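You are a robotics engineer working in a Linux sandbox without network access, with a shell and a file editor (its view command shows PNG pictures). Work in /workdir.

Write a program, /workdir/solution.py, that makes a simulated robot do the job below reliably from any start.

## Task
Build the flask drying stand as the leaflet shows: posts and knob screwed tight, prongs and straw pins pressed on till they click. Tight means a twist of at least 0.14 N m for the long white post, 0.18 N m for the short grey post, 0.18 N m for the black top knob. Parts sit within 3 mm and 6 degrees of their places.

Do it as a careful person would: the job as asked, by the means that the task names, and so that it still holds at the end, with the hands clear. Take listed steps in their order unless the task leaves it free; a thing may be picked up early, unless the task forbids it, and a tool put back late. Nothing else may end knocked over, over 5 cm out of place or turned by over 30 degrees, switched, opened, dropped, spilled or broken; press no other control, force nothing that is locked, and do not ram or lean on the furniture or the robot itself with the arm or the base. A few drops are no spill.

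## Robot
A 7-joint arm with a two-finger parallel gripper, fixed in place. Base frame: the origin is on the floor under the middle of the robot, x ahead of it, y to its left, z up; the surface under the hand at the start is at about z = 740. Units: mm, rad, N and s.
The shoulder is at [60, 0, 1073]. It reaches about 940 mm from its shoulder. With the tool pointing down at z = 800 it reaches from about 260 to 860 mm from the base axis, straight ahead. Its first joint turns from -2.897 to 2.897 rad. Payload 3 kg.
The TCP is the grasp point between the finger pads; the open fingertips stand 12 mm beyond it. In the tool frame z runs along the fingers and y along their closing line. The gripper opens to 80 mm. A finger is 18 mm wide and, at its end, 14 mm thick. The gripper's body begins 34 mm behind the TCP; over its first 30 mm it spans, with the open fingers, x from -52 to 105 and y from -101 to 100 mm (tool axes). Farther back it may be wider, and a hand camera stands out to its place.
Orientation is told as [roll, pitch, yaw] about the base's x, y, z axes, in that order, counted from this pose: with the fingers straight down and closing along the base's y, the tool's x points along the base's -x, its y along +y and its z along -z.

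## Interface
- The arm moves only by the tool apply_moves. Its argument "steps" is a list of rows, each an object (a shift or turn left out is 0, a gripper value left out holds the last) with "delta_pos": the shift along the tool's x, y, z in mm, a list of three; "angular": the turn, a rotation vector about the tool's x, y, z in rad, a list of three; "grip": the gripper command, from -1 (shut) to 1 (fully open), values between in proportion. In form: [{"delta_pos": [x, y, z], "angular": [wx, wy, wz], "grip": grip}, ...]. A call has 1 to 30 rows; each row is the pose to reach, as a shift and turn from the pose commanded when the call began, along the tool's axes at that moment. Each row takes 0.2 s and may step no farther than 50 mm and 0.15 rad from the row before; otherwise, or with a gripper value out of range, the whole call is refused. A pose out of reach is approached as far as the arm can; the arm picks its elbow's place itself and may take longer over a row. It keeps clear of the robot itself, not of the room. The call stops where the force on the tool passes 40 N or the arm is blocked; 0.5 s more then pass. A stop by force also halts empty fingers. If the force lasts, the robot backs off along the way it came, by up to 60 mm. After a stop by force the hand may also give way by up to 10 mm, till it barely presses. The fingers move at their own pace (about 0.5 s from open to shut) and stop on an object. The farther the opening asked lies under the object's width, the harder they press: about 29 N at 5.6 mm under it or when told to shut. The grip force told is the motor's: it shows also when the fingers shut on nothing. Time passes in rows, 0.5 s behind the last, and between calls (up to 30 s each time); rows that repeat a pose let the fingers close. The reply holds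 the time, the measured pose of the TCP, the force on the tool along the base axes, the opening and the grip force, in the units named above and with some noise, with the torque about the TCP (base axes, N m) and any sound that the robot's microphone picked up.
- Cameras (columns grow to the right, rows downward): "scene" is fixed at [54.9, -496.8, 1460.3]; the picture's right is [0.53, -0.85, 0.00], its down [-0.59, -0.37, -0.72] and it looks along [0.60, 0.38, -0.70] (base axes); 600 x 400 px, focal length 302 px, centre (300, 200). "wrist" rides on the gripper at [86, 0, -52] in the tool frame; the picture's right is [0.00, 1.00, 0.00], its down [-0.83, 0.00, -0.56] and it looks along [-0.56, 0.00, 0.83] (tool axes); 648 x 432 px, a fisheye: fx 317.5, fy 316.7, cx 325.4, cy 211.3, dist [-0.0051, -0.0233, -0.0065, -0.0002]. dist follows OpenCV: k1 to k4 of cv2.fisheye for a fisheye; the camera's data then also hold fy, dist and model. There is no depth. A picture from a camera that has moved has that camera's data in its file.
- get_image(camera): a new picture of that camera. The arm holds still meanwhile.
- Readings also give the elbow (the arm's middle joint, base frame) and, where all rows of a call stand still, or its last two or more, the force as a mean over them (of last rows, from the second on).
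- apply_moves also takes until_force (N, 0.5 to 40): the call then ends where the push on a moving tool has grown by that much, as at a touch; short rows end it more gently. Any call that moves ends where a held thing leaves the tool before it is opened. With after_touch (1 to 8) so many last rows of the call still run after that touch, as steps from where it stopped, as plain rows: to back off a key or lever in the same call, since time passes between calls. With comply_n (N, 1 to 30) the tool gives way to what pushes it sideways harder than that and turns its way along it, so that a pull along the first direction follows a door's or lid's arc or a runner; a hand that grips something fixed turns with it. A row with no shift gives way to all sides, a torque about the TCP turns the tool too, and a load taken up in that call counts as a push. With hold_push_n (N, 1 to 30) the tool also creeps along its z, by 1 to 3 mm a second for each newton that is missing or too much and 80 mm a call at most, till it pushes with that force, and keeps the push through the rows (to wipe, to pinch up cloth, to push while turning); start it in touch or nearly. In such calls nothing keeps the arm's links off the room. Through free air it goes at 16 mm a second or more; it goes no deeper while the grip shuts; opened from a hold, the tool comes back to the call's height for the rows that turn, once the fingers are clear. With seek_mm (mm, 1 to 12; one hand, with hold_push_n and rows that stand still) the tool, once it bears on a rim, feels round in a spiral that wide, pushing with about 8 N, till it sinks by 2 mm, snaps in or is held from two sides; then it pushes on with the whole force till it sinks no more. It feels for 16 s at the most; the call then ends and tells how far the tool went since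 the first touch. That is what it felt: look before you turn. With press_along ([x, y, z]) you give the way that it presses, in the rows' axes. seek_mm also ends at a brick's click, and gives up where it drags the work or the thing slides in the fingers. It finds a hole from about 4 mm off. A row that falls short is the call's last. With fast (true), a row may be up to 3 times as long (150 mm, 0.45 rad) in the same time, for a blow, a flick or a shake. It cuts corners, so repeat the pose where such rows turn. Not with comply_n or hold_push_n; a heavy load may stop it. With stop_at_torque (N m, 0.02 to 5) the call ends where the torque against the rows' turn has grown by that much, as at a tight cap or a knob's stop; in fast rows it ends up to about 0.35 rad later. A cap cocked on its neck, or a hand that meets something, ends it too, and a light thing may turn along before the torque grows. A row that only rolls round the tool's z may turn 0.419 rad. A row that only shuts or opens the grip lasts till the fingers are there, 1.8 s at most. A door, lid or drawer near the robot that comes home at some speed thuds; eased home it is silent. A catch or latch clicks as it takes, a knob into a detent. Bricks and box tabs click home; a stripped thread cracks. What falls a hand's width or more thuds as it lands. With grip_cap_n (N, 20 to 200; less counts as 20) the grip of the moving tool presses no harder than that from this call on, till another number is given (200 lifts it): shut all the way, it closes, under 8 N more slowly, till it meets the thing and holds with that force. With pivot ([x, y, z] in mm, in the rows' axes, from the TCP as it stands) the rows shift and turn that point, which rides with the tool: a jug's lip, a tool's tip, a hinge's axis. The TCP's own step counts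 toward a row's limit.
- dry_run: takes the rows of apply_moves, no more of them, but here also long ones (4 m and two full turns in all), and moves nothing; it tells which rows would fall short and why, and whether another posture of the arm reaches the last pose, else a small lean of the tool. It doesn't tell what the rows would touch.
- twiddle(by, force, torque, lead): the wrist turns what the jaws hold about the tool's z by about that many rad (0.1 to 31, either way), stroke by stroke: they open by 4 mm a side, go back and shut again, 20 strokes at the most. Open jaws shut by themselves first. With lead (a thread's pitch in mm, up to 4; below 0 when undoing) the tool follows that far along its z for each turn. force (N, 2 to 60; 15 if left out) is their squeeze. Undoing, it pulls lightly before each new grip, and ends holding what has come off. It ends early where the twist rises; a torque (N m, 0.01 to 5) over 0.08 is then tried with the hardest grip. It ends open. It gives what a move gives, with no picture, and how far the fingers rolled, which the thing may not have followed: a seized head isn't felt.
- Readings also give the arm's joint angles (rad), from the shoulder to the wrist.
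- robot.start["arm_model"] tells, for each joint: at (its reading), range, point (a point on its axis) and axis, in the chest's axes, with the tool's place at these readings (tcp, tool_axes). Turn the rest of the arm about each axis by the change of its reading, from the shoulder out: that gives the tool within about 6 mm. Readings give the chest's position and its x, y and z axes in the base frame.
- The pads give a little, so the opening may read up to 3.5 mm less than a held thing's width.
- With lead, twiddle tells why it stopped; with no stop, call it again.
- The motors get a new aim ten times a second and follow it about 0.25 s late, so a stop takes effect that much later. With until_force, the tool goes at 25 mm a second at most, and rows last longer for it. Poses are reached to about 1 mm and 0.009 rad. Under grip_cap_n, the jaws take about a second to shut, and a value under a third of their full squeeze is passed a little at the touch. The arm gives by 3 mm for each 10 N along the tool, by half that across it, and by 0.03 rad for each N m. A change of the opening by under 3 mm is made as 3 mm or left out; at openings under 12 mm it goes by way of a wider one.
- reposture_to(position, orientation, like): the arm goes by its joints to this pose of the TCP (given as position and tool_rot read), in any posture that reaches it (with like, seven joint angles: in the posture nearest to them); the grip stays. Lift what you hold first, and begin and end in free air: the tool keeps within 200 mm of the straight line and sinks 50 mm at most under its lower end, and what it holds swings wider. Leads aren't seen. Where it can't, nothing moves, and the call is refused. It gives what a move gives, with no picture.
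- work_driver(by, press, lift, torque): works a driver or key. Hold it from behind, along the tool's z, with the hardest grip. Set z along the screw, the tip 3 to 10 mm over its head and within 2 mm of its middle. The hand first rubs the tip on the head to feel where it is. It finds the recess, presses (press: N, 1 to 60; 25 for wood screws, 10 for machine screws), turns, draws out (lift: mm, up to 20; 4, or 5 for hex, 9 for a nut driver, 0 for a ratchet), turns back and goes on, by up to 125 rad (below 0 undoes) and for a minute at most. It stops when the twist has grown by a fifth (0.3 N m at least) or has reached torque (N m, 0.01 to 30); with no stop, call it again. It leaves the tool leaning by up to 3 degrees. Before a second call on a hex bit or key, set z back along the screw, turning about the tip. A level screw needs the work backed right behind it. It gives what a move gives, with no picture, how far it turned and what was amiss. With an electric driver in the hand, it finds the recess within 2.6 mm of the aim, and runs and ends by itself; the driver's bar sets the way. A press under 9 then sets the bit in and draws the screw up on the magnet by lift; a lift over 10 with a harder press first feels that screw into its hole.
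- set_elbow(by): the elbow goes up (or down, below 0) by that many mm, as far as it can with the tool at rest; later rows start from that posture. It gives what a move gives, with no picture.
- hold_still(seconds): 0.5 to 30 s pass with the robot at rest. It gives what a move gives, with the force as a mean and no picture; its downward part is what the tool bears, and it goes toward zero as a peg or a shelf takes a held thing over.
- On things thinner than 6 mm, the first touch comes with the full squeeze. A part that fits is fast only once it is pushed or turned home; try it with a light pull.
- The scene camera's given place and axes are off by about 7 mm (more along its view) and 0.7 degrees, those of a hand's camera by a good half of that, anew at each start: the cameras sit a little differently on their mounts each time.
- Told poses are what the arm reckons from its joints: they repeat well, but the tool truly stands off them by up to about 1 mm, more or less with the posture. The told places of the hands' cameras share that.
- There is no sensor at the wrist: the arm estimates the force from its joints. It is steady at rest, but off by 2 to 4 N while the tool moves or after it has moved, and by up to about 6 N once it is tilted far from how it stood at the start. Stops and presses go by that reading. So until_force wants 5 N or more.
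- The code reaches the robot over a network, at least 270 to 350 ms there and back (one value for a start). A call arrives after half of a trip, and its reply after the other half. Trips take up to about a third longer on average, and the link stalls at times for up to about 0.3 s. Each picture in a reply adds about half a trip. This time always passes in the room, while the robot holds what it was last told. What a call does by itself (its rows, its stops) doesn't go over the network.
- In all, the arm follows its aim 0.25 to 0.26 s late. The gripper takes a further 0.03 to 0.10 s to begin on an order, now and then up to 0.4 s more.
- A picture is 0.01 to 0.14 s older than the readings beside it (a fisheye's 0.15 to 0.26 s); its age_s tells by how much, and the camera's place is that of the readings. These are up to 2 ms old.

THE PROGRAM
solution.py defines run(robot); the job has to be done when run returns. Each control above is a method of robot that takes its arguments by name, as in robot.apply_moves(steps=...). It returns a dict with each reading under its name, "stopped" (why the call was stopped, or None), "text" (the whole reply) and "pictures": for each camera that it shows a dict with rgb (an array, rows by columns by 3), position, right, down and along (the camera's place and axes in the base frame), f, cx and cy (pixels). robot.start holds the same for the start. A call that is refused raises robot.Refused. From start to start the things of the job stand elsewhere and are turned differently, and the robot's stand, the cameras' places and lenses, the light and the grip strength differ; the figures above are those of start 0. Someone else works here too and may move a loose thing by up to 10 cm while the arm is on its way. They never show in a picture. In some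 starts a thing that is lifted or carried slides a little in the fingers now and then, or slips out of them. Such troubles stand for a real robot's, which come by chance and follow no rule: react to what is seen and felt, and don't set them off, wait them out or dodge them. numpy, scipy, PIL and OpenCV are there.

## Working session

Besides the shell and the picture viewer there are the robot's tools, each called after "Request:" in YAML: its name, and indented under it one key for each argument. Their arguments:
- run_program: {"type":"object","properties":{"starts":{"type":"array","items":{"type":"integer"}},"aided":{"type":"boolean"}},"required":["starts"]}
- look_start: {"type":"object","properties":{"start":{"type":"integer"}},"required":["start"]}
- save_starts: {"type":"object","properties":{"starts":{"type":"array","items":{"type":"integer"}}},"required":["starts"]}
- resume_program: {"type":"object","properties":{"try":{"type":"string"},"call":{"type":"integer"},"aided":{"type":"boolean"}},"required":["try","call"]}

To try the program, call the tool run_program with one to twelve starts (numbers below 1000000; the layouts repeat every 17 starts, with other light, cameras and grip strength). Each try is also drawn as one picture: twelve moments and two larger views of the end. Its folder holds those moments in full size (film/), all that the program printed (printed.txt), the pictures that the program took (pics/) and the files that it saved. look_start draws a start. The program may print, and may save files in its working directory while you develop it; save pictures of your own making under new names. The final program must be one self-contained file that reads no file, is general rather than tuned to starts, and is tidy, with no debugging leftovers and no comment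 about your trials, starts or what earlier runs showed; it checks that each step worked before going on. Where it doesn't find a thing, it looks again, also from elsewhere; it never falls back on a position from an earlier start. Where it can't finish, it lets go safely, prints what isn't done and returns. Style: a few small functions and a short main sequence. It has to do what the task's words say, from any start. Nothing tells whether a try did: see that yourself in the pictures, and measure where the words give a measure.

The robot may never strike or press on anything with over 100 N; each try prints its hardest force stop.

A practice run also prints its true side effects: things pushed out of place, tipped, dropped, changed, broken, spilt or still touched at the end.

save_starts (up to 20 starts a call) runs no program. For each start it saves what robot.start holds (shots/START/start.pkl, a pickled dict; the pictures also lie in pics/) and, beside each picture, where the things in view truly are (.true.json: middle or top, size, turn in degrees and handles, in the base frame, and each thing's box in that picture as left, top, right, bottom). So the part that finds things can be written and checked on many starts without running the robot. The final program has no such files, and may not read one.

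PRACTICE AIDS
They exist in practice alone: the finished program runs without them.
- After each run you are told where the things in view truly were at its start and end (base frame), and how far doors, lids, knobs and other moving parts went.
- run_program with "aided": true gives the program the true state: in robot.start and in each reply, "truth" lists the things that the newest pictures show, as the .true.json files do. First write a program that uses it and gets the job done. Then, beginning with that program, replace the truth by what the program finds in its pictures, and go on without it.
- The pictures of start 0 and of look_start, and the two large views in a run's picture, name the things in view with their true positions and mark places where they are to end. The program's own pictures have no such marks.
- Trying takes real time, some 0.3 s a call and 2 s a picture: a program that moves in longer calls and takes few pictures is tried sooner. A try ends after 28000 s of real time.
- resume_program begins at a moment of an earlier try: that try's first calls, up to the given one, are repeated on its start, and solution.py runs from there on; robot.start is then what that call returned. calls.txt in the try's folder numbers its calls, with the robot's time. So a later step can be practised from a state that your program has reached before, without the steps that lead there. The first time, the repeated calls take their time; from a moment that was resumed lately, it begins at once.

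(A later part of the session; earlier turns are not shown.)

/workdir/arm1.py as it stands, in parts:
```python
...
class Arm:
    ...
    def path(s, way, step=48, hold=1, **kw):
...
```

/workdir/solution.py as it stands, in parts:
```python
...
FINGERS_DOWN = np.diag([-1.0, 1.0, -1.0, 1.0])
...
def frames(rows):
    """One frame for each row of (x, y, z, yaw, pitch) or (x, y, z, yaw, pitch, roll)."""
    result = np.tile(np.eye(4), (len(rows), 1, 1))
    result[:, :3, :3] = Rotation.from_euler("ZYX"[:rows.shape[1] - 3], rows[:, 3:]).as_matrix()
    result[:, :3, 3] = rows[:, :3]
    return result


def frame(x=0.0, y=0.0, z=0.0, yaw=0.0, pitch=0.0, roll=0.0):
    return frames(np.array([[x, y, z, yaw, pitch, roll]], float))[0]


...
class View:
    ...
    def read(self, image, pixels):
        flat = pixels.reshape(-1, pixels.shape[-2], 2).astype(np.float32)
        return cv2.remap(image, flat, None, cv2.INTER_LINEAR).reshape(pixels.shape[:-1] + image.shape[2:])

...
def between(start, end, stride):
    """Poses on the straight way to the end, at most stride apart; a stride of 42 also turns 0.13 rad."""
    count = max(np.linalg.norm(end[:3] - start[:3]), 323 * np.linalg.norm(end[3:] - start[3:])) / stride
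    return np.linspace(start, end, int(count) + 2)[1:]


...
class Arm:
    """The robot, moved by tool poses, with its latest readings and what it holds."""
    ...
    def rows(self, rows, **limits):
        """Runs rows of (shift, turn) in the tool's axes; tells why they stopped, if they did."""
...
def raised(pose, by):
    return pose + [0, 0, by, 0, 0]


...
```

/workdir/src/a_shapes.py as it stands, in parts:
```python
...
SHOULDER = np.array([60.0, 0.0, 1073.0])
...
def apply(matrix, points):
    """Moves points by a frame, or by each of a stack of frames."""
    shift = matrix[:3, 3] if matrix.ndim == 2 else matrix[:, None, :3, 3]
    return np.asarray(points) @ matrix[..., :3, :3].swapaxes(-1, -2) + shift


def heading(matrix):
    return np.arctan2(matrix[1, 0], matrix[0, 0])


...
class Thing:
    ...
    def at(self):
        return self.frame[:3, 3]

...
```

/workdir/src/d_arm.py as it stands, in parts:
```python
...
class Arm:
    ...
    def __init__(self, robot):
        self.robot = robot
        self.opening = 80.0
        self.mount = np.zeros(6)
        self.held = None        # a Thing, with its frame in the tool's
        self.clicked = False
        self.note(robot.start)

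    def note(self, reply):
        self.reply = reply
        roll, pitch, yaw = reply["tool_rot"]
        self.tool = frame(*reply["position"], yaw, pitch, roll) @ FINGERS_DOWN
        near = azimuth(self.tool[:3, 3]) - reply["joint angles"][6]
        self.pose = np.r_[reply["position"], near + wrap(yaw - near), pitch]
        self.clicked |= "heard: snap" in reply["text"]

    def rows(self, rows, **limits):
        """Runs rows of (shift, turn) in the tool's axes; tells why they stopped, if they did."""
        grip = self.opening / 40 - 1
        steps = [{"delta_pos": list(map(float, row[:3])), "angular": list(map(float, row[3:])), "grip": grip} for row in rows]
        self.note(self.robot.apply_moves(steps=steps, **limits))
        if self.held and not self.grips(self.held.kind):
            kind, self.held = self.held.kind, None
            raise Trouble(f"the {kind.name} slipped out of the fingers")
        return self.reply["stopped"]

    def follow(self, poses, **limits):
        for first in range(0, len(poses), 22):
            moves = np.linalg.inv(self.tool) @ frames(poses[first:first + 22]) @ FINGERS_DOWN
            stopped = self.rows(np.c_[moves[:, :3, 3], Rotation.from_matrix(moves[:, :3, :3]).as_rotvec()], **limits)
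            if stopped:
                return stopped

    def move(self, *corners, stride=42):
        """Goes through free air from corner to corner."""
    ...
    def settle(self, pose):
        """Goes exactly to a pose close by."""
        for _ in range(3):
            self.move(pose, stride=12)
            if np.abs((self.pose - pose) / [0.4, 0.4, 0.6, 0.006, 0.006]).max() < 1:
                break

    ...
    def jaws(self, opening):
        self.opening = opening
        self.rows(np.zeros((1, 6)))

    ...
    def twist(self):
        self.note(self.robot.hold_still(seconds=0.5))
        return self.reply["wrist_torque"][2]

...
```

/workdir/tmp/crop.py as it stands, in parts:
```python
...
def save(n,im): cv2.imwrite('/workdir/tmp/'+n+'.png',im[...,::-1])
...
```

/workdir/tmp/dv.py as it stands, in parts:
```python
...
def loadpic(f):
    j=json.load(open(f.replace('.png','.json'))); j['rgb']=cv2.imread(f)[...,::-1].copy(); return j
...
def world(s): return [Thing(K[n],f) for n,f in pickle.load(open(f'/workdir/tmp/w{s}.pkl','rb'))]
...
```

```bash
cd /workdir; ls runs/015_start1; cut -c1-220 runs/015_start1/log.txt | sed -n 1,75p
```

```text
calls.txt
film
film.png
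log.txt
pics
printed.txt
solution.py
[   1 p  0 t   0.9]      apply 1  [ 461.1  169.1 1038.8] [0. 0. 0.] F [ 0.  0. -0.] Tz -0.01 w 80.2 j [0.   0.   0.96 0.4 ]  
[   2 p  0 t   2.9]      apply 6  [ 499.9  330.2 1079.5] [-0.   0.3 -0. ] F [-0.  0. -0.] Tz -0.03 w 80.2 j [0.11 0.15 1.42 0.56]  
[   3 p  1 t   2.9]     pic
[   4 p  1 t   6.0]      apply 9  [ 520.7   -0.8 1079.7] [0.01 0.3  0.  ] F [-0.  1. -1.] Tz 0.04 w 80.2 j [-0.17 -0.01  1.42  0.01]  
[   5 p  2 t   6.0]     pic
[   6 p  2 t   9.1]      apply 9  [ 500.7 -329.4 1081.1] [-0.    0.31  0.  ] F [-1.  1.  0.] Tz 0.1 w 80.2 j [-0.46 -0.1   1.42 -0.59]  
[   7 p  3 t   9.1]     pic
[   8 p  3 t  11.4]      apply 5  [ 660.1 -330.3 1080.6] [ 0. -0.  0.] F [-1.  0. -0.] Tz 0.04 w 80.2 j [-0.41  0.19  1.27 -0.61]  
[   9 p  4 t  11.4]     pic
[  10 p  4 t  14.5]      apply 9  [ 680.9    0.6 1078.6] [-0.  0.  0.] F [-0. -0. -0.] Tz 0.1 w 80.2 j [-0.23  0.05  1.16 -0.03]  
[  11 p  5 t  14.5]     pic
[  12 p  5 t  17.7]      apply 9  [ 661.6  329.6 1079.9] [-0.  0. -0.] F [-1.  0. -0.] Tz -0.14 w 80.2 j [-0.08  0.03  1.26  0.48]  
[  13 p  6 t  17.7]     pic
[  14 p  6 t  22.0]      apply 8  [656.7  79.6 970.2] [ 0.  -0.2  0. ] F [-0.  2. -0.] Tz -0.07 w 80.2 j [-0.19  0.02  0.59  0.12]  
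[  15 p  7 t  22.0]     pic
[  16 p  7 t  25.8]      apply 13  [727.   78.5 969. ] [0.   0.15 1.4 ] F [-1. -0. -2.] Tz 0.2 w 80.2 j [-0.02 -0.15  1.07 -1.17]  
[  17 p  8 t  25.8]     pic
[  18 p  8 t  31.5]      apply 22  [726.4  79.7 970.4] [ 0.01  0.15 -1.4 ] F [ 1.  0. -1.] Tz 0.11 w 80.2 j [-0.38  0.39  1.05  1.27]  
[  19 p  8 t  32.5]      apply 1  [727.3  78.8 970.7] [-0.    0.15 -1.4 ] F [-1.  1.  0.] Tz 0.0 w 80.2 j [-0.38  0.38  1.06  1.27]  
[  20 p  9 t  32.5]     pic
[  21 p  9 t  36.2]      apply 12  [725.9  79.7 924.1] [0.01 0.3  0.  ] F [-2.  2.  0.] Tz 0.01 w 80.2 j [-0.19  0.15  1.39  0.03]  
[  22 p 10 t  36.2]     pic
[  22 p 10 t  36.2] > take_stock 
[  22 p 10 t  36.2] < base [725.02  80.88 740.  ] 0.0011333084323076755 leaflet [893.65  94.56 740.  ] mount [-1.11  1.3  -0.72  0.01  0.    0.  ]
[  22 p 10 t  36.2] <   drip tray [441.07 308.76 740.  ] 2.66
[  22 p 10 t  36.2] <   lid dish [ 555.45 -156.84  740.  ] 0.0
[  22 p 10 t  36.2] <   prong tip [584.55  50.46 740.  ] 0.0
[  22 p 10 t  36.2] <   prong tip [ 706.36 -245.98  740.  ] 0.0
[  22 p 10 t  36.2] <   prong tip [ 806.19 -245.85  740.  ] 0.0
[  22 p 10 t  36.2] <   prong tip [614.82 481.81 740.  ] 0.0
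[  22 p 10 t  36.2] <   straw pin [675.79 319.88 740.  ] 0.0
[  22 p 10 t  36.2] <   straw pin [800.78 307.71 740.  ] 0.0
[  22 p 10 t  36.2] <   long white post [ 827.92 -353.24  740.  ] 0.0
[  22 p 10 t  36.2] <   seal hanger [ 727.67 -346.15  740.  ] 0.65
[  22 p 10 t  36.2] <   flask prong [ 586.36 -285.56  740.  ] 0.0
[  22 p 10 t  36.2] <   flask prong [ 709.53 -115.35  740.  ] 0.0
[  22 p 10 t  36.2] <   flask prong [893.23 385.05 740.  ] 0.0
[  22 p 10 t  36.2] <   flask prong [480.51 504.72 740.  ] 0.0
[  22 p 10 t  36.2] <   short grey post [596.79 -14.34 740.  ] 0.0
[  22 p 10 t  36.2] <   top knob [ 759.4  -194.49  740.  ] 0.0
[  22 p 10 t  36.2] <   brush cup [606.32 541.97 740.  ] 0.0
[  22 p 10 t  36.2] > carry_out (0, 'drip tray')
[  22 p 10 t  36.2] > pick_up ('short grey post', array([596.79, -14.34, 740.  ]), (0, 0), array([596.79, -14.34, 793.  ,  -0.03,   0.  ]), array([432.  , -92.  , 793.  ,  -0.24,   0.  ]), 25)
[  23 p 10 t  63.0]      apply 1  [725.9  79.7 924.3] [0.01 0.3  0.  ] F [-2.  2.  0.] Tz 0.01 w 39.9 j [-0.19  0.15  1.39  0.03]  
[  24 p 10 t  64.9]      apply 5  [597.  -14.8 924.2] [ 0.   -0.01 -0.03] F [ 0.  2. -0.] Tz 0.04 w 39.9 j [-0.27  0.07  0.7  -0.05]  
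[  25 p 10 t  66.1]      apply 2  [596.7 -14.1 913.4] [-0.    0.01 -0.03] F [-1.  1. -0.] Tz 0.08 w 39.9 j [-0.27  0.08  0.69 -0.06]  
[  26 p 10 t  67.3]      apply 2  [597.1 -14.4 912.9] [-0.   -0.01 -0.03] F [-1.  1. -0.] Tz -0.02 w 39.9 j [-0.27  0.09  0.67 -0.06]  
[  27 p 11 t  67.3]     pic
[  27 p 11 t  67.3] ! pick_up the short grey post is not where it was
[  27 p 11 t  67.3] ! carry_out the short grey post is not where it was
[  27 p 11 t  67.3] > recover 
[  28 p 11 t  69.0]      apply 1  [597.  -14.5 912.8] [-0.   -0.01 -0.02] F [-1.  1. -0.] Tz -0.02 w 58.1 j [-0.27  0.08  0.67 -0.07]  
[  29 p 11 t  70.8]      apply 5  [596.6 -14.8 958.1] [-0.   -0.01 -0.02] F [-2.  0. -1.] Tz 0.06 w 58.1 j [-0.27  0.04  0.78 -0.04]  
[  29 p 11 t  70.8] > take_stock 
[  30 p 11 t  72.0]      apply 1  [596.6 -14.8 958. ] [-0.   -0.01 -0.02] F [-2.  0. -1.] Tz 0.06 w 80.2 j [-0.27  0.04  0.78 -0.04]  
[  31 p 11 t  73.7]      apply 4  [ 597.6  -15.2 1059.6] [ 0.01 -0.01 -0.02] F [-1.  1. -0.] Tz -0.01 w 80.2 j [-0.27  0.    1.03 -0.01]  
[  32 p 11 t  76.5]      apply 10  [ 501.1  330.9 1079.7] [-0.    0.3  -0.01] F [ 0.  1. -1.] Tz 0.04 w 80.2 j [0.07 0.16 1.43 0.56]  
[  33 p 12 t  76.5]     pic
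[  34 p 12 t  79.7]      apply 9  [ 521.    -0.7 1079.9] [0.   0.3  0.01] F [0. 1. 0.] Tz -0.09 w 80.2 j [-0.21 -0.01  1.42  0.01]  
[  35 p 13 t  79.7]     pic
[  36 p 13 t  82.9]      apply 9  [ 499.5 -329.4 1080. ] [ 0.   0.3 -0. ] F [-2.  2.  0.] Tz 0.08 w 80.2 j [-0.58 -0.08  1.42 -0.61]  
[  37 p 14 t  82.9]     pic
[  38 p 14 t  85.2]      apply 5  [ 660.  -329.9 1078.9] [ 0.  0. -0.] F [-2.  1. -0.] Tz 0.04 w 80.2 j [-0.48  0.22  1.28 -0.62]  
[  39 p 15 t  85.2]     pic
[  40 p 15 t  88.2]      apply 9  [ 679.    -0.4 1079.5] [-0.01  0.    0.  ] F [-1. -0. -1.] Tz 0.02 w 80.2 j [-0.3   0.06  1.16 -0.04]  
[  41 p 16 t  88.2]     pic
[  42 p 16 t  91.3]      apply 9  [ 660.2  330.7 1080.3] [ 0.   -0.01  0.  ] F [-1.  1. -0.] Tz 0.02 w 80.2 j [-0.15  0.07  1.25  0.47]  
[  43 p 17 t  91.3]     pic
[  43 p 17 t  91.3] < base [725.08  81.03 740.  ] 0.0013990685557559077 leaflet [893.65  94.56 740.  ] mount [-1.11  1.3  -0.72  0.01  0.    0.  ]
[  43 p 17 t  91.3] <   drip tray [441.04 308.96 740.  ] 2.66
[  43 p 17 t  91.3] <   lid dish [ 555.73 -156.61  740.  ] 0.0
[  43 p 17 t  91.3] <   prong tip [584.69  50.65 740.  ] 0.0
[  43 p 17 t  91.3] <   prong tip [ 706.45 -245.95  740.  ] 0.0
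[  43 p 17 t  91.3] <   prong tip [ 806.31 -245.85  740.  ] 0.0
[  43 p 17 t  91.3] <   prong tip [614.85 481.97 740.  ] 0.0
```

```bash
cd /workdir && cut -c1-200 runs/015_start2/log.txt | sed -n 40,110p
```

```text
[  22 p 10 t  38.5] <   top knob [460.39   7.93 740.  ] 0.0
[  22 p 10 t  38.5] <   brush cup [684.14 497.58 740.  ] 0.0
[  22 p 10 t  38.5] > carry_out (0, 'drip tray')
[  22 p 10 t  38.5] > pick_up ('flask prong', array([525.94, 147.68, 740.  ]), (0, 0), array([525.94, 147.68, 858.  ,   0.31,   0.  ]), array([360.  , 244.  , 858.  ,   0.68,   0.  ]), 25)
[  23 p 10 t  63.8]      apply 1  [730.5  81.2 925.2] [0.  0.3 0. ] F [-1.  2.  2.] Tz 0.21 w 30.4 j [ 0.16 -0.07  1.4   0.15]  
[  24 p 10 t  66.6]      apply 10  [525.7 147.4 977.5] [ 0.   -0.    0.31] F [1. 1. 0.] Tz 0.13 w 30.4 j [ 0.31  0.02  0.8  -0.02]  
[  25 p 10 t  67.8]      apply 2  [525.9 147.4 977.4] [ 0.   -0.    0.31] F [1. 1. 0.] Tz 0.12 w 30.4 j [ 0.31  0.02  0.8  -0.02]  
[  26 p 10 t  69.1]      apply 2  [525.6 148.2 978.3] [0.   0.01 0.31] F [ 1.  1. -1.] Tz 0.06 w 30.4 j [ 0.31  0.02  0.81 -0.01]  
[  27 p 11 t  69.1]     pic
[  28 p 11 t  71.5]      apply 5  [527.8 148.2 903.5] [0.   0.   0.31] F [-2.  1.  0.] Tz 0.32 w 30.4 j [ 0.3  -0.06  0.61  0.04]  
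[  29 p 12 t  71.5]     pic
[  30 p 12 t  73.8]      apply 4  [526.2 147.1 869.6] [0.   0.   0.31] F [-1. -0.  2.] Tz 0.22 w 30.4 j [ 0.29 -0.11  0.52  0.07]  
[  31 p 12 t  75.0]      apply 2  [527.1 148.7 858.5] [0.   0.   0.31] F [-1.  2. -1.] Tz -0.04 w 30.4 j [ 0.28 -0.13  0.5   0.09]  
[  32 p 12 t  76.2]      apply 2  [527.5 147.4 857.5] [0.   0.   0.31] F [-1.  2. -1.] Tz 0.28 w 30.4 j [ 0.28 -0.13  0.5   0.09]  
[  33 p 12 t  77.5]      apply 2  [525.9 148.1 858.5] [0.   0.   0.31] F [-2.  1. -1.] Tz -0.08 w 30.4 j [ 0.28 -0.13  0.5   0.09]  
[  34 p 12 t  78.7]      apply 1  [525.9 148.1 858.3] [0.   0.   0.31] F [-2.  1. -1.] Tz -0.08 w 10.9 j [ 0.28 -0.13  0.5   0.09]  
[  35 p 12 t  80.1]      apply 3  [527.  147.9 872.7] [0.   0.   0.31] F [ 1.  2. -0.] Tz -0.06 w 10.9 j [ 0.29 -0.1   0.53  0.07]  
[  35 p 12 t  80.1] > set_aside 
[  36 p 12 t  82.5]      apply 8  [359.7 243.2 882.6] [ 0.   -0.    0.68] F [ 0.  2. -2.] Tz 0.31 w 10.9 j [ 0.49  0.11  0.47 -0.08]  
[  37 p 12 t  83.8]      apply 2  [359.6 243.7 883.3] [ 0.   -0.    0.68] F [ 1.  2. -2.] Tz 0.05 w 10.9 j [ 0.49  0.12  0.47 -0.08]  
[  38 p 13 t  83.8]     pic
[  38 p 13 t  83.8] > see_held 
[  38 p 13 t  83.8] < see_held True [ -0.67   1.08 118.5 ]
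[  39 p 13 t  85.9]      apply 4  [359.8 243.8 865.5] [ 0.   -0.    0.68] F [2. 1. 1.] Tz 0.07 w 10.9 j [ 0.49  0.05  0.41 -0.04]  
[  40 p 13 t  87.9]      apply 6 {'until_force': 10} [360.6 244.1 858.5] [0.   0.   0.68] F [-1.  1.  4.] Tz 0.06 w 10.9 j [ 0.49  0.02  0.39 -0.02]  
[  41 p 13 t  89.1]      apply 1  [360.6 244.2 857.2] [-0.01  0.    0.68] F [1. 2. 2.] Tz 0.23 w 29.9 j [ 0.49 -0.01  0.39  0.01]  
[  42 p 13 t  90.8]      apply 4  [360.2 243.6 887.3] [0.   0.01 0.68] F [-1.  0. -1.] Tz 0.11 w 29.9 j [ 0.49  0.13  0.5  -0.09]  
[  42 p 13 t  90.8] > fetch 
[  42 p 13 t  90.8] > pick_up ('drip tray', array([523.05, 321.56, 740.  ]), (0, 0), array([455.83, 311.25, 757.  ,   0.15,   0.  ]), array([626.8 ,  80.76, 767.  ,   0.  ,   0.  ]), 10)
[  43 p 13 t  92.5]      apply 1  [360.3 243.6 887.2] [0.   0.01 0.68] F [-1.  0. -1.] Tz 0.11 w 48.1 j [ 0.49  0.13  0.5  -0.09]  
[  44 p 13 t  94.5]      apply 6  [456.4 311.3 887.1] [ 0.   -0.01  0.15] F [-1.  1.  1.] Tz 0.22 w 48.1 j [ 0.44 -0.15  0.58  0.62]  
[  45 p 13 t  95.7]      apply 2  [455.3 311.6 877.1] [0.   0.   0.15] F [-1.  1.  2.] Tz -0.02 w 48.1 j [ 0.43 -0.17  0.57  0.63]  
[  46 p 13 t  97.0]      apply 2  [456.1 311.9 877.2] [0.   0.   0.15] F [-1.  0.  2.] Tz 0.08 w 48.1 j [ 0.43 -0.17  0.57  0.64]  
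[  47 p 14 t  97.0]     pic
[  48 p 14 t  99.5]      apply 5  [456.9 311.4 801.7] [ 0.01 -0.    0.15] F [0. 1. 1.] Tz 0.01 w 48.1 j [ 0.36 -0.36  0.4   0.76]  
[  49 p 15 t  99.5]     pic
[  50 p 15 t 101.9]      apply 4  [455.7 310.4 769.1] [ 0.   -0.    0.15] F [-0.  1.  1.] Tz 0.2 w 48.1 j [ 0.29 -0.42  0.34  0.82]  
[  51 p 15 t 103.3]      apply 3  [456.9 311.5 756.9] [-0.    0.    0.15] F [-1.  1. -1.] Tz -0.19 w 48.1 j [ 0.27 -0.43  0.34  0.82]  
[  52 p 15 t 104.5]      apply 2  [456.6 311.4 756.8] [-0.   -0.    0.15] F [-1.  2. -1.] Tz 0.13 w 48.1 j [ 0.26 -0.44  0.33  0.83]  
[  53 p 15 t 105.8]      apply 1  [455.8 310.9 756.8] [-0.   -0.    0.15] F [-1.  2. -0.] Tz 0.13 w 29.4 j [ 0.26 -0.44  0.32  0.83]  
[  54 p 15 t 107.2]      apply 3  [456.4 311.7 771.8] [-0.   -0.    0.15] F [-2.  0. -1.] Tz 0.14 w 29.4 j [ 0.29 -0.41  0.35  0.81]  
[  54 p 15 t 107.2] < fetch 0.0010024112233755211 [-67.58   0.05  17.  ]
[  54 p 15 t 107.2] > line_up 
[  55 p 15 t 110.4]      apply 11  [510.4  80.4 874.8] [ 0. -0.  0.] F [0. 1. 0.] Tz 0.33 w 29.4 j [ 0.27 -0.06  0.5   0.21]  
[  56 p 15 t 112.0]      apply 4  [508.4  81.6 791.6] [ 0. -0.  0.] F [-1.  3.  0.] Tz 0.3 w 29.4 j [ 0.22 -0.26  0.29  0.36]  
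[  57 p 15 t 113.2]      apply 2  [509.   80.  791.4] [ 0. -0.  0.] F [-0.  3.  0.] Tz 0.04 w 29.4 j [ 0.22 -0.26  0.29  0.36]  
[  58 p 16 t 113.2]     pic
[  58 p 16 t 113.2] > see_held 
[  58 p 16 t 113.2] < see_held True [-69.17   0.2   17.01]
[  59 p 16 t 115.4]      apply 4  [514.9  73.7 767.4] [ 0. -0.  0.] F [-0.  2.  1.] Tz 0.09 w 29.4 j [ 0.17 -0.29  0.24  0.38]  
[  60 p 17 t 115.4]     pic
[  60 p 17 t 115.4] > see_held 
[  60 p 17 t 115.4] < see_held True [-69.29   0.36  17.01]
[  60 p 17 t 115.4] ! line_up the base is not where it was
[  60 p 17 t 115.4] ! carry_out the base is not where it was
[  60 p 17 t 115.4] > recover 
[  61 p 17 t 117.8]      apply 5  [515.3  74.1 812.6] [ 0. -0.  0.] F [ 0.  2. -2.] Tz 0.24 w 29.4 j [ 0.25 -0.21  0.35  0.31]  
[  61 p 17 t 117.8] > set_aside 
[  62 p 17 t 121.2]      apply 11  [461.2 342.3 861.3] [-0.   -0.    0.32] F [-0.  0. -0.] Tz 0.09 w 29.4 j [ 0.46 -0.27  0.56  0.58]  
[  63 p 17 t 122.8]      apply 4  [461.6 342.2 781.6] [-0.   -0.    0.31] F [ 0.  0. -0.] Tz 0.1 w 29.4 j [ 0.33 -0.42  0.42  0.69]  
[  64 p 18 t 122.8]     pic
[  64 p 18 t 122.8] > see_held 
[  64 p 18 t 122.8] < see_held True [-69.71   0.35  17.01]
[  65 p 18 t 125.0]      apply 4  [462.3 342.2 764.6] [-0.   -0.    0.31] F [-1.  2.  0.] Tz 0.14 w 29.4 j [ 0.3  -0.45  0.39  0.71]  
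[  66 p 18 t 127.0]      apply 6 {'until_force': 10} [463.  342.4 756.6] [-0.   -0.01  0.31] F [0. 0. 1.] Tz 0.15 w 29.4 j [ 0.29 -0.46  0.38  0.72]  
[  67 p 18 t 128.2]      apply 1  [462.  342.3 755.9] [-0.    0.01  0.31] F [ 0.  1. -1.] Tz 0.08 w 48.4 j [ 0.3  -0.45  0.38  0.71]  
[  68 p 18 t 129.8]      apply 4  [461.9 342.4 785.7] [-0.    0.    0.31] F [ 0.  1. -1.] Tz 0.1 w 48.4 j [ 0.34 -0.41  0.43  0.68]  
[  68 p 18 t 129.8] > take_stock 
[  69 p 18 t 131.1]      apply 1  [462.  342.3 785.6] [0.01 0.01 0.31] F [ 1.  1. -0.] Tz 0.11 w 80.1 j [ 0.35 -0.4   0.43  0.67]  
[  70 p 18 t 133.5]      apply 8  [ 461.5  343.2 1060.7] [-0.    0.    0.31] F [-0.  1. -0.] Tz 0.2 w 80.1 j [0.53 0.03 1.04 0.37]  
[  71 p 18 t 135.3]      apply 5  [ 499.5  329.4 1080. ] [-0.    0.29 -0.01] F [-1.  2. -1.] Tz 0.09 w 80.1 j [0.48 0.09 1.41 0.6 ]  
```

```bash
cd /workdir && ls runs/015_start1/pics | head -30; grep -n "!" runs/015_start{4,5}/log.txt | head; cat tmp/crop.py; python - <<'EOF'
import sys; sys.path.insert(0,'tmp')
from dv import *
ims=[]
for r,n in (('015_start1',11),('015_start2',16),('015_start2',17),('015_start5',13)):
    f=sorted(glob.glob(f'runs/{r}/pics/*_wrist.png'))
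    print(f[:3],len(f))
    ims.append(loadpic(f[n-1])['rgb'][::-1,::-1])
save('a',tile(ims,2))
EOF
```

```text
000_scene.json
000_scene.png
000_wrist.json
000_wrist.png
003_wrist.json
003_wrist.png
006_wrist.json
006_wrist.png
008_wrist.json
008_wrist.png
011_wrist.json
011_wrist.png
013_wrist.json
013_wrist.png
016_wrist.json
016_wrist.png
018_wrist.json
018_wrist.png
021_wrist.json
021_wrist.png
025_wrist.json
025_wrist.png
027_wrist.json
027_wrist.png
033_wrist.json
033_wrist.png
041_wrist.json
041_wrist.png
043_wrist.json
043_wrist.png
runs/015_start4/log.txt:73:[  47 p 15 t 101.5] ! pick_up the short grey post is not where it was
runs/015_start4/log.txt:74:[  47 p 15 t 101.5] ! carry_out the short grey post is not where it was
runs/015_start4/log.txt:120:[  70 p 23 t 158.6] ! pick_up the short grey post is not where it was
runs/015_start4/log.txt:121:[  70 p 23 t 158.6] ! carry_out the short grey post is not where it was
runs/015_start4/log.txt:167:[  93 p 31 t 217.9] ! pick_up the short grey post is not where it was
runs/015_start4/log.txt:168:[  93 p 31 t 217.9] ! carry_out the short grey post is not where it was
runs/015_start5/log.txt:123:[  89 p 21 t 177.2] ! pick_up the lid dish is not where it was
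runs/015_start5/log.txt:124:[  89 p 21 t 177.2] ! carry_out the lid dish is not where it was
runs/015_start5/log.txt:170:[ 112 p 29 t 236.6] ! pick_up the lid dish is not where it was
runs/015_start5/log.txt:171:[ 112 p 29 t 236.6] ! carry_out the lid dish is not where it was
import sys; sys.path.insert(0,'/workdir')
from lib0 import *
def virt(pic,t,half=60,n=360):
    # upright pinhole view aimed at t, +-half mm at t
    o=np.asarray(pic['position']); t=np.asarray(t,float); d=t-o; d/=np.linalg.norm(d)
    r=np.cross(d,[0,0,1.]); r/=np.linalg.norm(r); dn=np.cross(d,r)
    g=(np.arange(n)-(n-1)/2)*2*half/n
    P=t+g[None,:,None]*r+g[:,None,None]*dn
    uv=project(pic,P).astype(np.float32)
    return cv2.remap(pic['rgb'],uv[...,0],uv[...,1],cv2.INTER_CUBIC)
def grid(L,c):
    L=list(L)
    while len(L)%c: L.append(L[0]*0)
    return np.vstack([np.hstack(L[i:i+c]) for i in range(0,len(L),c)])
def save(n,im): cv2.imwrite('/workdir/tmp/'+n+'.png',im[...,::-1])
def ortho(pic,c,z,hx,hy,res,yaw=0):
    # rows: +x at top ; columns: +y at left
    u=np.arange(hx,-hx-1e-6,-res); v=np.arange(hy,-hy-1e-6,-res)
    U,V=np.meshgrid(u,v,indexing='ij'); cs,sn=np.cos(yaw),np.sin(yaw)
    P=np.stack([c[0]+cs*U-sn*V,c[1]+sn*U+cs*V,np.full_like(U,z)],-1)
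    uv=project(pic,P).astype(np.float32)
    return cv2.remap(pic['rgb'],uv[...,0],uv[...,1],cv2.INTER_CUBIC)
['runs/015_start1/pics/000_wrist.png', 'runs/015_start1/pics/003_wrist.png', 'runs/015_start1/pics/006_wrist.png'] 32
['runs/015_start2/pics/000_wrist.png', 'runs/015_start2/pics/003_wrist.png', 'runs/015_start2/pics/006_wrist.png'] 47
['runs/015_start2/pics/000_wrist.png', 'runs/015_start2/pics/003_wrist.png', 'runs/015_start2/pics/006_wrist.png'] 47
['runs/015_start5/pics/000_wrist.png', 'runs/015_start5/pics/003_wrist.png', 'runs/015_start5/pics/006_wrist.png'] 47
```

```bash
cd /workdir && python - <<'EOF'
import sys; sys.path.insert(0,'tmp')
from dv import *
ims=[]
for r,n in (('015_start1',11),('015_start2',16),('015_start2',17),('015_start5',21)):
    f=sorted(glob.glob(f'runs/{r}/pics/*_wrist.png'))
    ims.append(loadpic(f[n])['rgb'][::-1,::-1])
save('a',tile(ims,2))
EOF
head -20 runs/015_start1/calls.txt; sed -n 112,124p runs/015_start5/log.txt | cut -c1-200
```

```text
1 0.9 s apply_moves
2 2.9 s apply_moves
3 3.2 s get_image
4 6.0 s apply_moves
5 6.3 s get_image
6 9.1 s apply_moves
7 9.4 s get_image
8 11.4 s apply_moves
9 11.7 s get_image
10 14.5 s apply_moves
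11 14.8 s get_image
12 17.7 s apply_moves
13 18.0 s get_image
14 22.0 s apply_moves
15 22.3 s get_image
16 25.8 s apply_moves
17 26.1 s get_image
18 31.5 s apply_moves
19 32.5 s apply_moves
20 32.8 s get_image
[  80 p 19 t 163.9]      apply 6 {'until_force': 10} [ 336.2 -283.4  793.8] [ 0.   0.  -0.8] F [ 1. -0.  0.] Tz 0.09 w 20.9 j [-0.68  0.77  0.3  -0.56] stopped in row 6: the force on the tool changed 
[  81 p 19 t 165.2]      apply 1  [ 336.2 -283.4  793.9] [ 0.   0.  -0.8] F [ 1. -0.  1.] Tz 0.09 w 40.0 j [-0.68  0.77  0.3  -0.56]  
[  82 p 19 t 166.9]      apply 4  [ 336.1 -283.7  823.6] [ 0.    0.   -0.79] F [ 0.  0. -1.] Tz 0.04 w 40.0 j [-0.88  0.54  0.34 -0.39]  
[  82 p 19 t 166.9] > pick_up ('top knob', array([502.26, -37.83, 740.  ]), (0, 0), array([502.26, -37.83, 755.  ,  -1.66,   0.  ]), array([384. , 220. , 755. ,   0.6,   0. ]), 25)
[  83 p 19 t 168.6]      apply 1  [ 336.1 -283.9  823.5] [ 0.    0.   -0.79] F [ 0.  0. -1.] Tz 0.04 w 49.9 j [-0.89  0.54  0.34 -0.39]  
[  84 p 19 t 172.2]      apply 12  [502.6 -37.5 874.6] [ 0.    0.   -1.66] F [-0.  0.  1.] Tz 0.05 w 49.9 j [-0.68  0.12  0.49  1.49]  
[  85 p 19 t 173.5]      apply 2  [502.  -38.2 875.6] [ 0.    0.   -1.66] F [-0.  1.  0.] Tz 0.08 w 49.9 j [-0.69  0.12  0.49  1.49]  
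[  86 p 19 t 174.8]      apply 2  [502.3 -38.2 873.9] [ 0.    0.   -1.65] F [-0.  0.  0.] Tz 0.05 w 49.9 j [-0.68  0.12  0.49  1.48]  
[  87 p 20 t 174.8]     pic
[  88 p 20 t 177.2]      apply 5  [503.  -37.9 800.2] [ 0.   -0.01 -1.66] F [-0.  0.  1.] Tz 0.08 w 49.9 j [-0.5   0.5   0.33  1.22]  
[  89 p 21 t 177.2]     pic
[  89 p 21 t 177.2] ! pick_up the lid dish is not where it was
[  89 p 21 t 177.2] ! carry_out the lid dish is not where it was
```

View /workdir/tmp/a.png

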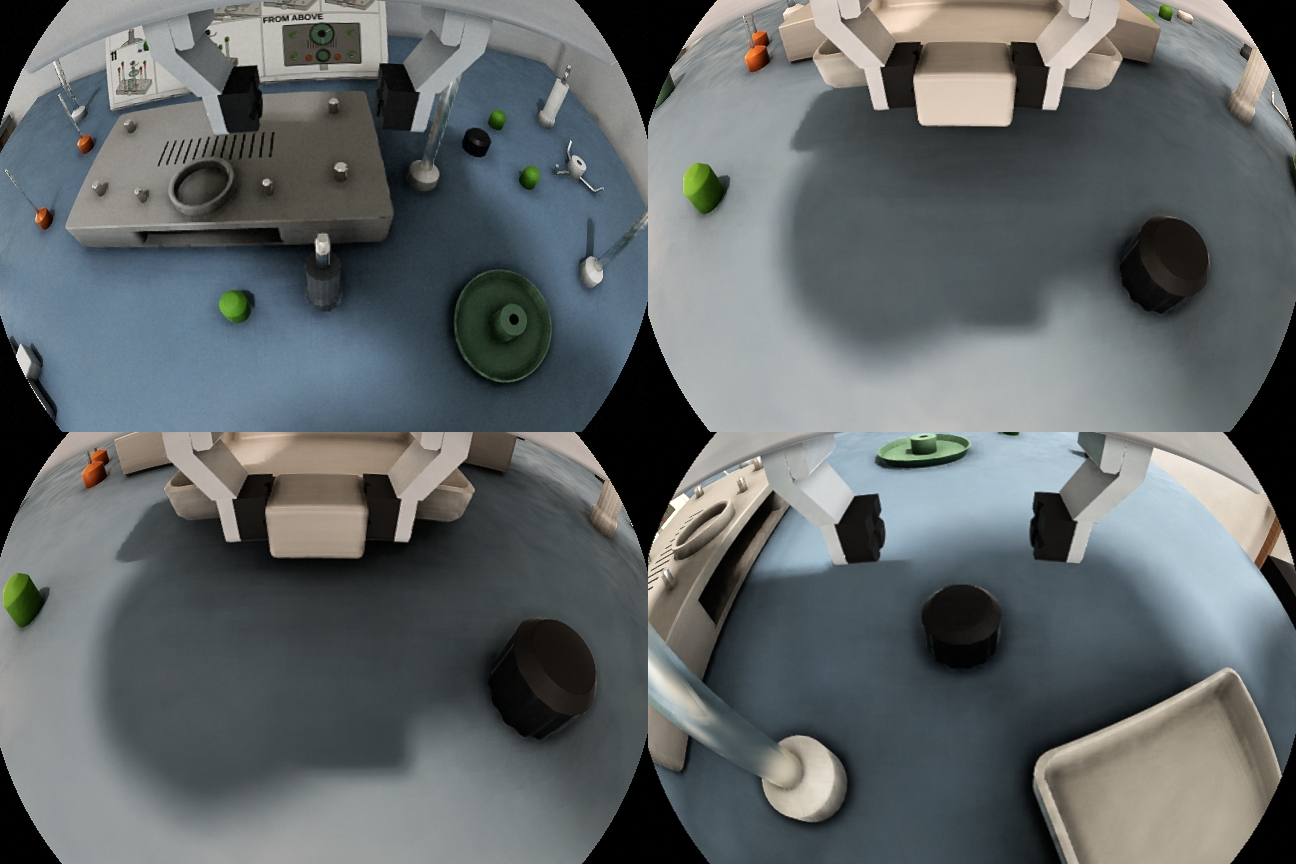

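```bash
cd /workdir && cat > tmp/x_settle.py <<'EOF'

def run(robot):
    import pickle
    arm = Arm(robot); cmd = arm.tool.copy(); out = []
    def go(poses, tag):
        nonlocal cmd
        T = frames(np.array(poses, float)) @ FINGERS_DOWN; moves = np.linalg.inv(cmd) @ T
        arm.rows(np.c_[moves[:, :3, 3], Rotation.from_matrix(moves[:, :3, :3]).as_rotvec()]); cmd = T[-1]
        e = arm.tool[:3, 3] - cmd[:3, 3]; w = Rotation.from_matrix(arm.tool[:3, :3] @ cmd[:3, :3].T).as_rotvec()
        print(f"{tag:8s}", e.round(2), (w * 1000).round(0))
    np.set_printoptions(suppress=True)
    cur = arm.pose.copy()
    for P in ([600, 100, 1000, 0.2, 0], [450, -300, 950, -0.9, 0], [760, 60, 950, 0.3, -0.3], [500, 200, 930, 1.2, 0]):
        P = np.array(P, float)
        A = P + [0, 0, 60, 0, 0]
        go(np.vstack([between(cur, A, 42), A]), 'far'); go([A], 'stay'); go([A] * 3, 'stay3')
        B = P + [0, 0, 12, 0, 0]
        go(np.vstack([between(A, B, 12), B]), 'down12'); go([B], 'stay')
        go(between(B, P, 3), 'down3'); go([P], 'stay')
        for d in ([1, 0, 0], [0, 0, 0], [0, 1, 0], [0, 0, 0], [0, 0, -1], [0, 0, 0], [.4, .4, 0], [0, 0, 0], [3, 3, 0], [0, 0, 0]):
            go([P + [*d, 0, 0]] * 2, str(d).replace(' ', ''))
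        cur = P
EOF
cat src/[a-y]_*.py tmp/x_settle.py > solution.py
```

```text
(no output)
```

Request:
run_program:
  starts: [1]
  aided: true

```text
start 1: the program ran to its end; ended at 92 s after 68 calls; force stops 0; side effects: none; picture: runs/016_start1/film.png
truly, at the start (base frame, mm): white drip tray middle [453.0, 302.0, 750.0], turned 62.0 degrees; green prong tip middle [585.0, 50.0, 752.0], turned -109.0 degrees; green prong tip middle [615.0, 481.0, 752.0], turned -41.0 degrees; green prong tip middle [706.0, -247.0, 752.0], turned -160.0 degrees; green prong tip middle [806.0, -247.0, 752.0], turned -13.0 degrees; brush cup middle [607.0, 541.0, 776.0], turned 95.0 degrees; green lid dish middle [556.0, -157.0, 750.0], turned 163.0 degrees; seal hanger middle [739.0, -351.0, 750.0], turned 68.0 degrees; flask prong middle [894.0, 384.0, 809.0], turned 13.0 degrees; flask prong middle [481.0, 501.0, 809.0], turned -121.0 degrees; flask prong middle [586.0, -286.0, 809.0], turned -57.0 degrees; flask prong middle [710.0, -116.0, 809.0], turned 102.0 degrees; straw pin middle [801.0, 307.0, 790.0], turned -115.0 degrees; straw pin middle [676.0, 319.0, 790.0], turned -78.0 degrees; long white post middle [828.0, -354.0, 795.0], turned 80.0 degrees; short grey post middle [597.0, -15.0, 782.0], turned -132.0 degrees
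truly, at the end (base frame, mm): white drip tray middle [453.0, 302.0, 750.0], turned 62.0 degrees; green prong tip middle [585.0, 50.0, 752.0], turned -109.0 degrees; green prong tip middle [615.0, 481.0, 752.0], turned -41.0 degrees; green prong tip middle [706.0, -247.0, 752.0], turned -160.0 degrees; brush cup middle [607.0, 541.0, 776.0], turned 95.0 degrees; green lid dish middle [556.0, -157.0, 750.0], turned 163.0 degrees; seal hanger middle [739.0, -351.0, 750.0], turned 68.0 degrees; flask prong middle [894.0, 384.0, 809.0], turned 13.0 degrees; flask prong middle [481.0, 501.0, 809.0], turned -121.0 degrees; flask prong middle [586.0, -286.0, 809.0], turned -57.0 degrees; flask prong middle [710.0, -116.0, 809.0], turned 102.0 degrees; straw pin middle [801.0, 307.0, 790.0], turned -115.0 degrees; straw pin middle [676.0, 319.0, 790.0], turned -78.0 degrees; long white post middle [828.0, -354.0, 795.0], turned 80.0 degrees; short grey post middle [597.0, -15.0, 782.0], turned -132.0 degrees; black top knob middle [760.0, -195.0, 751.0], turned 59.0 degrees
.]
stay     [ 0.2 -0.3  0.3] [4. 1. 1.]
down3    [ 0.  -0.2 -0.5] [4. 1. 1.]
stay     [ 0.1 -0.2 -0.1] [4. 1. 1.]
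[1,0,0]  [-0.2  0.3 -0.2] [2. 0. 1.]
[0,0,0]  [ 0.2 -0.4  0.1] [4. 1. 1.]
[0,1,0]  [ 0.2 -0.1 -0.3] [2. 0. 1.]
[0,0,0]  [ 0.3 -0.5 -0.1] [4. 1. 1.]
[0,0,-1] [ 0.1 -0.4 -0.5] [4. 1. 1.]
[0,0,0]  [ 0.1 -0.5 -0.1] [4. 1. 1.]
[0.4,0.4,0] [ 0.5  0.  -0.3] [2. 0. 1.]
[0,0,0]  [-0.1 -0.4  0.1] [4. 1. 1.]
[3,3,0]  [-0.1 -0.7 -0.3] [2. 0. 1.]
[0,0,0]  [-0.2 -0.4 -0.2] [ 4. -1.  1.]
far      [ 0.  -0.3 -0.4] [4. 1. 5.]
stay     [-0.1 -0.4 -0.5] [ 4.  1. -2.]
stay3    [-0.1 -0.4 -0.5] [ 4.  1. -2.]
down12   [0.1 0.1 0.3] [ 4.  1. -2.]
stay     [0.1 0.1 0.4] [ 4.  1. -2.]
down3    [ 0.5 -0.2 -0.7] [ 4.  1. -2.]
stay     [ 0.5 -0.3 -0.4] [ 4.  1. -2.]
[1,0,0]  [-0.5 -0.2 -0.4] [ 4.  1. -2.]
[0,0,0]  [ 0.5 -0.3 -0.4] [ 4.  1. -2.]
[0,1,0]  [-0.3 -0.4 -0.5] [ 4.  1. -2.]
[0,0,0]  [ 0.5 -0.1 -0.6] [ 4.  1. -2.]
[0,0,-1] [0.5 0.  0.4] [ 4.  1. -2.]
[0,0,0]  [ 0.5  0.  -0.6] [ 4.  1. -2.]
[0.4,0.4,0] [ 0.1 -0.4 -0.6] [ 4.  1. -2.]
[0,0,0]  [ 0.5  0.  -0.6] [ 4.  1. -2.]
[3,3,0]  [ 0.6 -0.1 -0.2] [ 4.  1. -2.]
[0,0,0]  [ 0.4 -0.1 -0.4] [ 4.  1. -2.]
far      [-0.2  0.6 -0.4] [-2.  1.  1.]
stay     [-0.3  0.3 -0.4] [-2.  1.  1.]
stay3    [-0.3  0.3 -0.4] [-2.  1.  1.]
down12   [-0.3 -0.2  0.5] [-2.  1. -1.]
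stay     [-0.3 -0.2  0.6] [-2.  1. -1.]
down3    [ 0.  -0.1  0.5] [-2.  1. -1.]
stay     [-0.1 -0.1  0.4] [-2.  1. -1.]
[1,0,0]  [ 0.4 -0.1  0.5] [-2.  1. -1.]
[0,0,0]  [0.  0.  0.2] [-2.  0.  1.]
[0,1,0]  [ 0.7 -0.2  0.3] [-2.  0.  1.]
[0,0,0]  [0.  0.  0.4] [-2.  1. -1.]
[0,0,-1] [-0.1 -0.2 -0.1] [-2.  1. -1.]
[0,0,0]  [0.  0.  0.1] [-2.  1. -1.]
[0.4,0.4,0] [-0.4 -0.4  0. ] [-2.  1. -1.]
[0,0,0]  [0. 0. 0.] [-2.  1. -1.]
[3,3,0]  [0.2 0.2 0.2] [-2.  1. -1.]
[0,0,0]  [0.3 0.3 0. ] [-2.  1. -1.]
far      [-0.4 -0.2  0.1] [-2. -5.  1.]
stay     [-0.1 -0.3  0. ] [-1. -4. -1.]
stay3    [-0.1 -0.3  0. ] [-1. -4. -1.]
down12   [ 0.3 -0.4  0. ] [-1. -4. -1.]
stay     [ 0.3 -0.4  0.2] [-1. -4. -1.]
down3    [ 0.5 -0.1 -0.1] [-1. -4. -1.]
stay     [ 0.6 -0.1  0.2] [-1. -4. -1.]
[1,0,0]  [-0.4 -0.1  0.2] [-1. -4. -1.]
[0,0,0]  [ 0.6 -0.1  0.2] [-1. -4. -1.]
[0,1,0]  [-0.3 -0.5  0.2] [-1. -4. -1.]
[0,0,0]  [ 0.5 -0.2  0.1] [-1. -4. -1.]
[0,0,-1] [ 0.4 -0.2  0.1] [-1. -4. -1.]
[0,0,0]  [0.5 0.1 0.3] [-1. -4. -1.]
[0.4,0.4,0] [ 0.1 -0.3  0.2] [-1. -4. -1.]
[0,0,0]  [0.5 0.1 0.2] [-1. -4. -1.]
[3,3,0]  [ 0.4 -0.1  0. ] [-1. -4. -1.]
[0,0,0]  [ 0.4 -0.3  0.1] [-1. -4. -1.]
```

```bash
cd /workdir/tmp && python - <<'EOF'
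from dv import *
for s in range(1,13):
    W=world(s); inv=np.linalg.inv(W[0].frame); uv=np.array([apply(inv,t.at) for t in W[2:]])
    free=[np.min(np.maximum(np.abs(uv[:,0])-110,np.abs(uv[:,1]-sg*200)-75)) for sg in (1,-1)]
    beh=[(t.kind.name,apply(inv,t.at)[:2].round(),round(np.hypot(*(t.at-SHOULDER)[:2]))) for t in W[2:] if apply(inv,t.at)[0]>85 and abs(apply(inv,t.at)[1])<260]
    print(s,W[0].at[:2].round(),round(heading(W[0].frame),3),'leaf',apply(inv,W[1].at)[:2].round(),np.round(free),beh)
EOF
```

```text
1 [725.  81.] 0.0 leaf [169.  13.] [-36. -72.] []
2 [724.  81.] 0.001 leaf [179.   0.] [-48. -65.] [('flask prong', array([ 135., -106.]), 799)]
3 [725. -19.] -0.001 leaf [173. -24.] [  2. -72.] [('prong tip', array([126., 134.]), 799), ('straw pin', array([131.,  79.]), 798)]
4 [725. -20.] 0.0 leaf [118.  48.] [-47. -63.] []
5 [ 726. -120.] 0.001 leaf [169. -16.] [-56.  29.] [('flask prong', array([122., -58.]), 807)]
6 [775. -71.] -0.0 leaf [147.  60.] [-39.  29.] []
7 [ 725. -120.] 0.0 leaf [149. -26.] [-31. -69.] []
8 [724.  80.] 0.001 leaf [107. -67.] [-67.   6.] [('flask prong', array([118., 257.]), 852), ('flask prong', array([190., 228.]), 908)]
9 [ 726. -120.] -0.001 leaf [175.  -6.] [-48. -65.] [('prong tip', array([138., 146.]), 805), ('flask prong', array([116., 249.]), 793)]
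10 [ 774. -220.] 0.0 leaf [170.  10.] [-57. -67.] [('flask prong', array([131., -55.]), 888)]
11 [726. -19.] 0.003 leaf [180.   0.] [24. 11.] [('prong tip', array([ 121., -232.]), 826), ('straw pin', array([128., 101.]), 798), ('short grey post', array([135., -11.]), 801), ('top knob', array([130., -88.]), 804)]
12 [725.  81.] 0.002 leaf [180.   0.] [-21. -41.] [('flask prong', array([124., 192.]), 834), ('top knob', array([142., -79.]), 807)]
```

```bash
cd /workdir && python - <<'EOF'
import re
p='src/d_arm.py'; s=open(p).read()
s=s.replace('''        self.clicked = False
        self.note(robot.start)

    def note(self, reply):
        self.reply = reply
        roll, pitch, yaw = reply["tool_rot"]
        self.tool = frame(*reply["position"], yaw, pitch, roll) @ FINGERS_DOWN
''','''        self.clicked = False
        self.note(robot.start, np.eye(4))

    def note(self, reply, aim):
        """Takes in the readings. Rows count from the aim, unless the tool has clearly ended elsewhere."""
        self.reply = reply
        roll, pitch, yaw = reply["tool_rot"]
        self.tool = frame(*reply["position"], yaw, pitch, roll) @ FINGERS_DOWN
        self.on_aim = (np.abs(self.tool - aim)[:3] < [0.009, 0.009, 0.009, 0.85]).all()
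        self.aim = aim if self.on_aim else self.tool
''')
s=s.replace('''        self.note(self.robot.apply_moves(steps=steps, **limits))
''','''        last = frame(*rows[-1][:3])
        last[:3, :3] = Rotation.from_rotvec(rows[-1][3:]).as_matrix()
        self.note(self.robot.apply_moves(steps=steps, **limits), self.aim @ last)
''')
s=s.replace("moves = np.linalg.inv(self.tool) @ frames","moves = np.linalg.inv(self.aim) @ frames")
s=s.replace('''            if np.abs((self.pose - pose) / [0.4, 0.4, 0.6, 0.006, 0.006]).max() < 1:
''','''            if self.on_aim:
''')
s=s.replace("self.note(self.robot.hold_still(seconds=0.5))","self.note(self.robot.hold_still(seconds=0.5), self.aim)")
open(p,'w').write(s)
EOF
cat > tmp/x_touch.py <<'EOF'

def run(robot):
    arm = Arm(robot); arm.jaws(0)
    np.set_printoptions(precision=2, suppress=True)
    bx, by = 725, -20
    for yaw, d, pitches in ((np.pi/2, 40, (-0.2, -0.3, -0.45, -0.6)), (np.pi/2, 70, (-0.45,)), (-np.pi/2, 18, (0.45, 0.6)), (-np.pi/2, 30, (0.78, 0.95))):
        arm.move(np.r_[arm.pose[:2], 1000, arm.pose[3:]], np.array([bx, by + 149.4 + d, 1000, yaw, 0]))
        for p in pitches:
            P = np.array([bx, by + 149.4 + d, 830, yaw, p])
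            arm.move(P)
            r = arm.follow(between(P, raised(P, -75), 1.5), until_force=6)
            z, f = arm.pose[2], arm.reply['force']
            print(round(yaw, 2), d, p, arm.pose, f, arm.reply['wrist_torque'], r)
            arm.move(P)
    arm.move(np.r_[arm.pose[:2], 1000, arm.pose[3:]])
EOF
cat src/[a-y]_*.py tmp/x_touch.py > solution.py
```

```text
(no output)
```

Request:
run_program:
  starts: [11]
  aided: true

```text
start 11: the program ran to its end; ended at 134 s after 44 calls; force stops 0; side effects: none; picture: runs/017_start11/film.png
truly, at the start (base frame, mm): white drip tray middle [479.0, 337.0, 750.0], turned 104.0 degrees; green prong tip middle [586.0, 186.0, 752.0], turned -24.0 degrees; green prong tip middle [781.0, 304.0, 752.0], turned 133.0 degrees; green prong tip middle [731.0, -414.0, 752.0], turned -158.0 degrees; green prong tip middle [846.0, -251.0, 752.0], turned -123.0 degrees; brush cup middle [526.0, 74.0, 776.0], turned -170.0 degrees; green lid dish middle [545.0, -156.0, 750.0], turned 106.0 degrees; seal hanger middle [573.0, -529.0, 750.0], turned -105.0 degrees; flask prong middle [588.0, -50.0, 809.0], turned -99.0 degrees; flask prong middle [850.0, 362.0, 809.0], turned -23.0 degrees; flask prong middle [841.0, -353.0, 809.0], turned 119.0 degrees; flask prong middle [487.0, -305.0, 809.0], turned 1.0 degrees; straw pin middle [853.0, 81.0, 790.0], turned -57.0 degrees; straw pin middle [634.0, 286.0, 790.0], turned -121.0 degrees; long white post middle [651.0, -340.0, 795.0], turned -72.0 degrees; short grey post middle [859.0, -31.0, 782.0], turned -152.0 degrees
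truly, at the end (base frame, mm): white drip tray middle [479.0, 337.0, 750.0], turned 104.0 degrees; green prong tip middle [586.0, 186.0, 752.0], turned -24.0 degrees; green prong tip middle [781.0, 304.0, 752.0], turned 133.0 degrees; green prong tip middle [731.0, -414.0, 752.0], turned -158.0 degrees; green prong tip middle [846.0, -251.0, 752.0], turned -123.0 degrees; brush cup middle [526.0, 74.0, 776.0], turned -170.0 degrees; green lid dish middle [545.0, -156.0, 750.0], turned 106.0 degrees; seal hanger middle [573.0, -529.0, 750.0], turned -105.0 degrees; flask prong middle [588.0, -50.0, 809.0], turned -99.0 degrees; flask prong middle [850.0, 362.0, 809.0], turned -23.0 degrees; flask prong middle [841.0, -353.0, 809.0], turned 119.0 degrees; flask prong middle [487.0, -305.0, 809.0], turned 1.0 degrees; straw pin middle [853.0, 81.0, 790.0], turned -57.0 degrees; straw pin middle [634.0, 286.0, 790.0], turned -121.0 degrees; long white post middle [651.0, -340.0, 795.0], turned -72.0 degrees; short grey post middle [859.0, -31.0, 782.0], turned -152.0 degrees
1.57 40 -0.2 [724.8  168.8  803.7    1.57  -0.2 ] [3.1, -1.1, 2.2] [0.01, 0.31, 0.08] stopped in row 20: the force on the tool changed by as much as was asked; the commanded pose now lies on the row's line, as far along as the tool got
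1.57 40 -0.3 [725.1  169.5  759.6    1.56  -0.29] [1.3, 0.4, 1.4] [-0.11, 0.15, 0.12] stopped in row 7: the force on the tool changed by as much as was asked; the commanded pose now lies on the row's line, as far along as the tool got
1.57 40 -0.45 [725.1  169.5  775.6    1.57  -0.44] [0.5, 1.4, 4.5] [-0.42, -0.06, 0.13] stopped in row 18: the force on the tool changed by as much as was asked; the commanded pose now lies on the row's line, as far along as the tool got
1.57 40 -0.6 [725.3  169.1  792.6    1.57  -0.6 ] [2.4, 1.2, 4.0] [-0.59, 0.11, 0.53] stopped in row 7: the force on the tool changed by as much as was asked; the commanded pose now lies on the row's line, as far along as the tool got
1.57 70 -0.45 [724.9  199.7  776.5    1.57  -0.45] [1.1, 0.9, 1.3] [-0.22, 0.02, 0.32] stopped in row 16: the force on the tool changed by as much as was asked; the commanded pose now lies on the row's line, as far along as the tool got
-1.57 18 0.45 [724.5  148.5  766.    -1.57   0.45] [3.2, 4.2, 2.0] [-0.17, 0.27, 0.38] stopped in row 2: the force on the tool changed by as much as was asked; the commanded pose now lies on the row's line, as far along as the tool got
-1.57 18 0.6 [725.2  148.2  770.7   -1.57   0.59] [2.0, -0.8, 1.0] [0.01, 0.08, 0.51] stopped in row 22: the force on the tool changed by as much as was asked; the commanded pose now lies on the row's line, as far along as the tool got
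-1.57 30 0.78 [725.7  159.1  783.9   -1.57   0.78] [1.7, 1.4, 1.7] [-0.44, -0.02, 0.62] stopped in row 11: the force on the tool changed by as much as was asked; the commanded pose now lies on the row's line, as far along as the tool got
-1.57 30 0.95 [724.4  158.8  795.7   -1.57   0.95] [1.1, 2.2, 0.3] [-0.42, -0.09, 0.59] stopped in row 4: the force on the tool changed by as much as was asked; the commanded pose now lies on the row's line, as far along as the tool got
```

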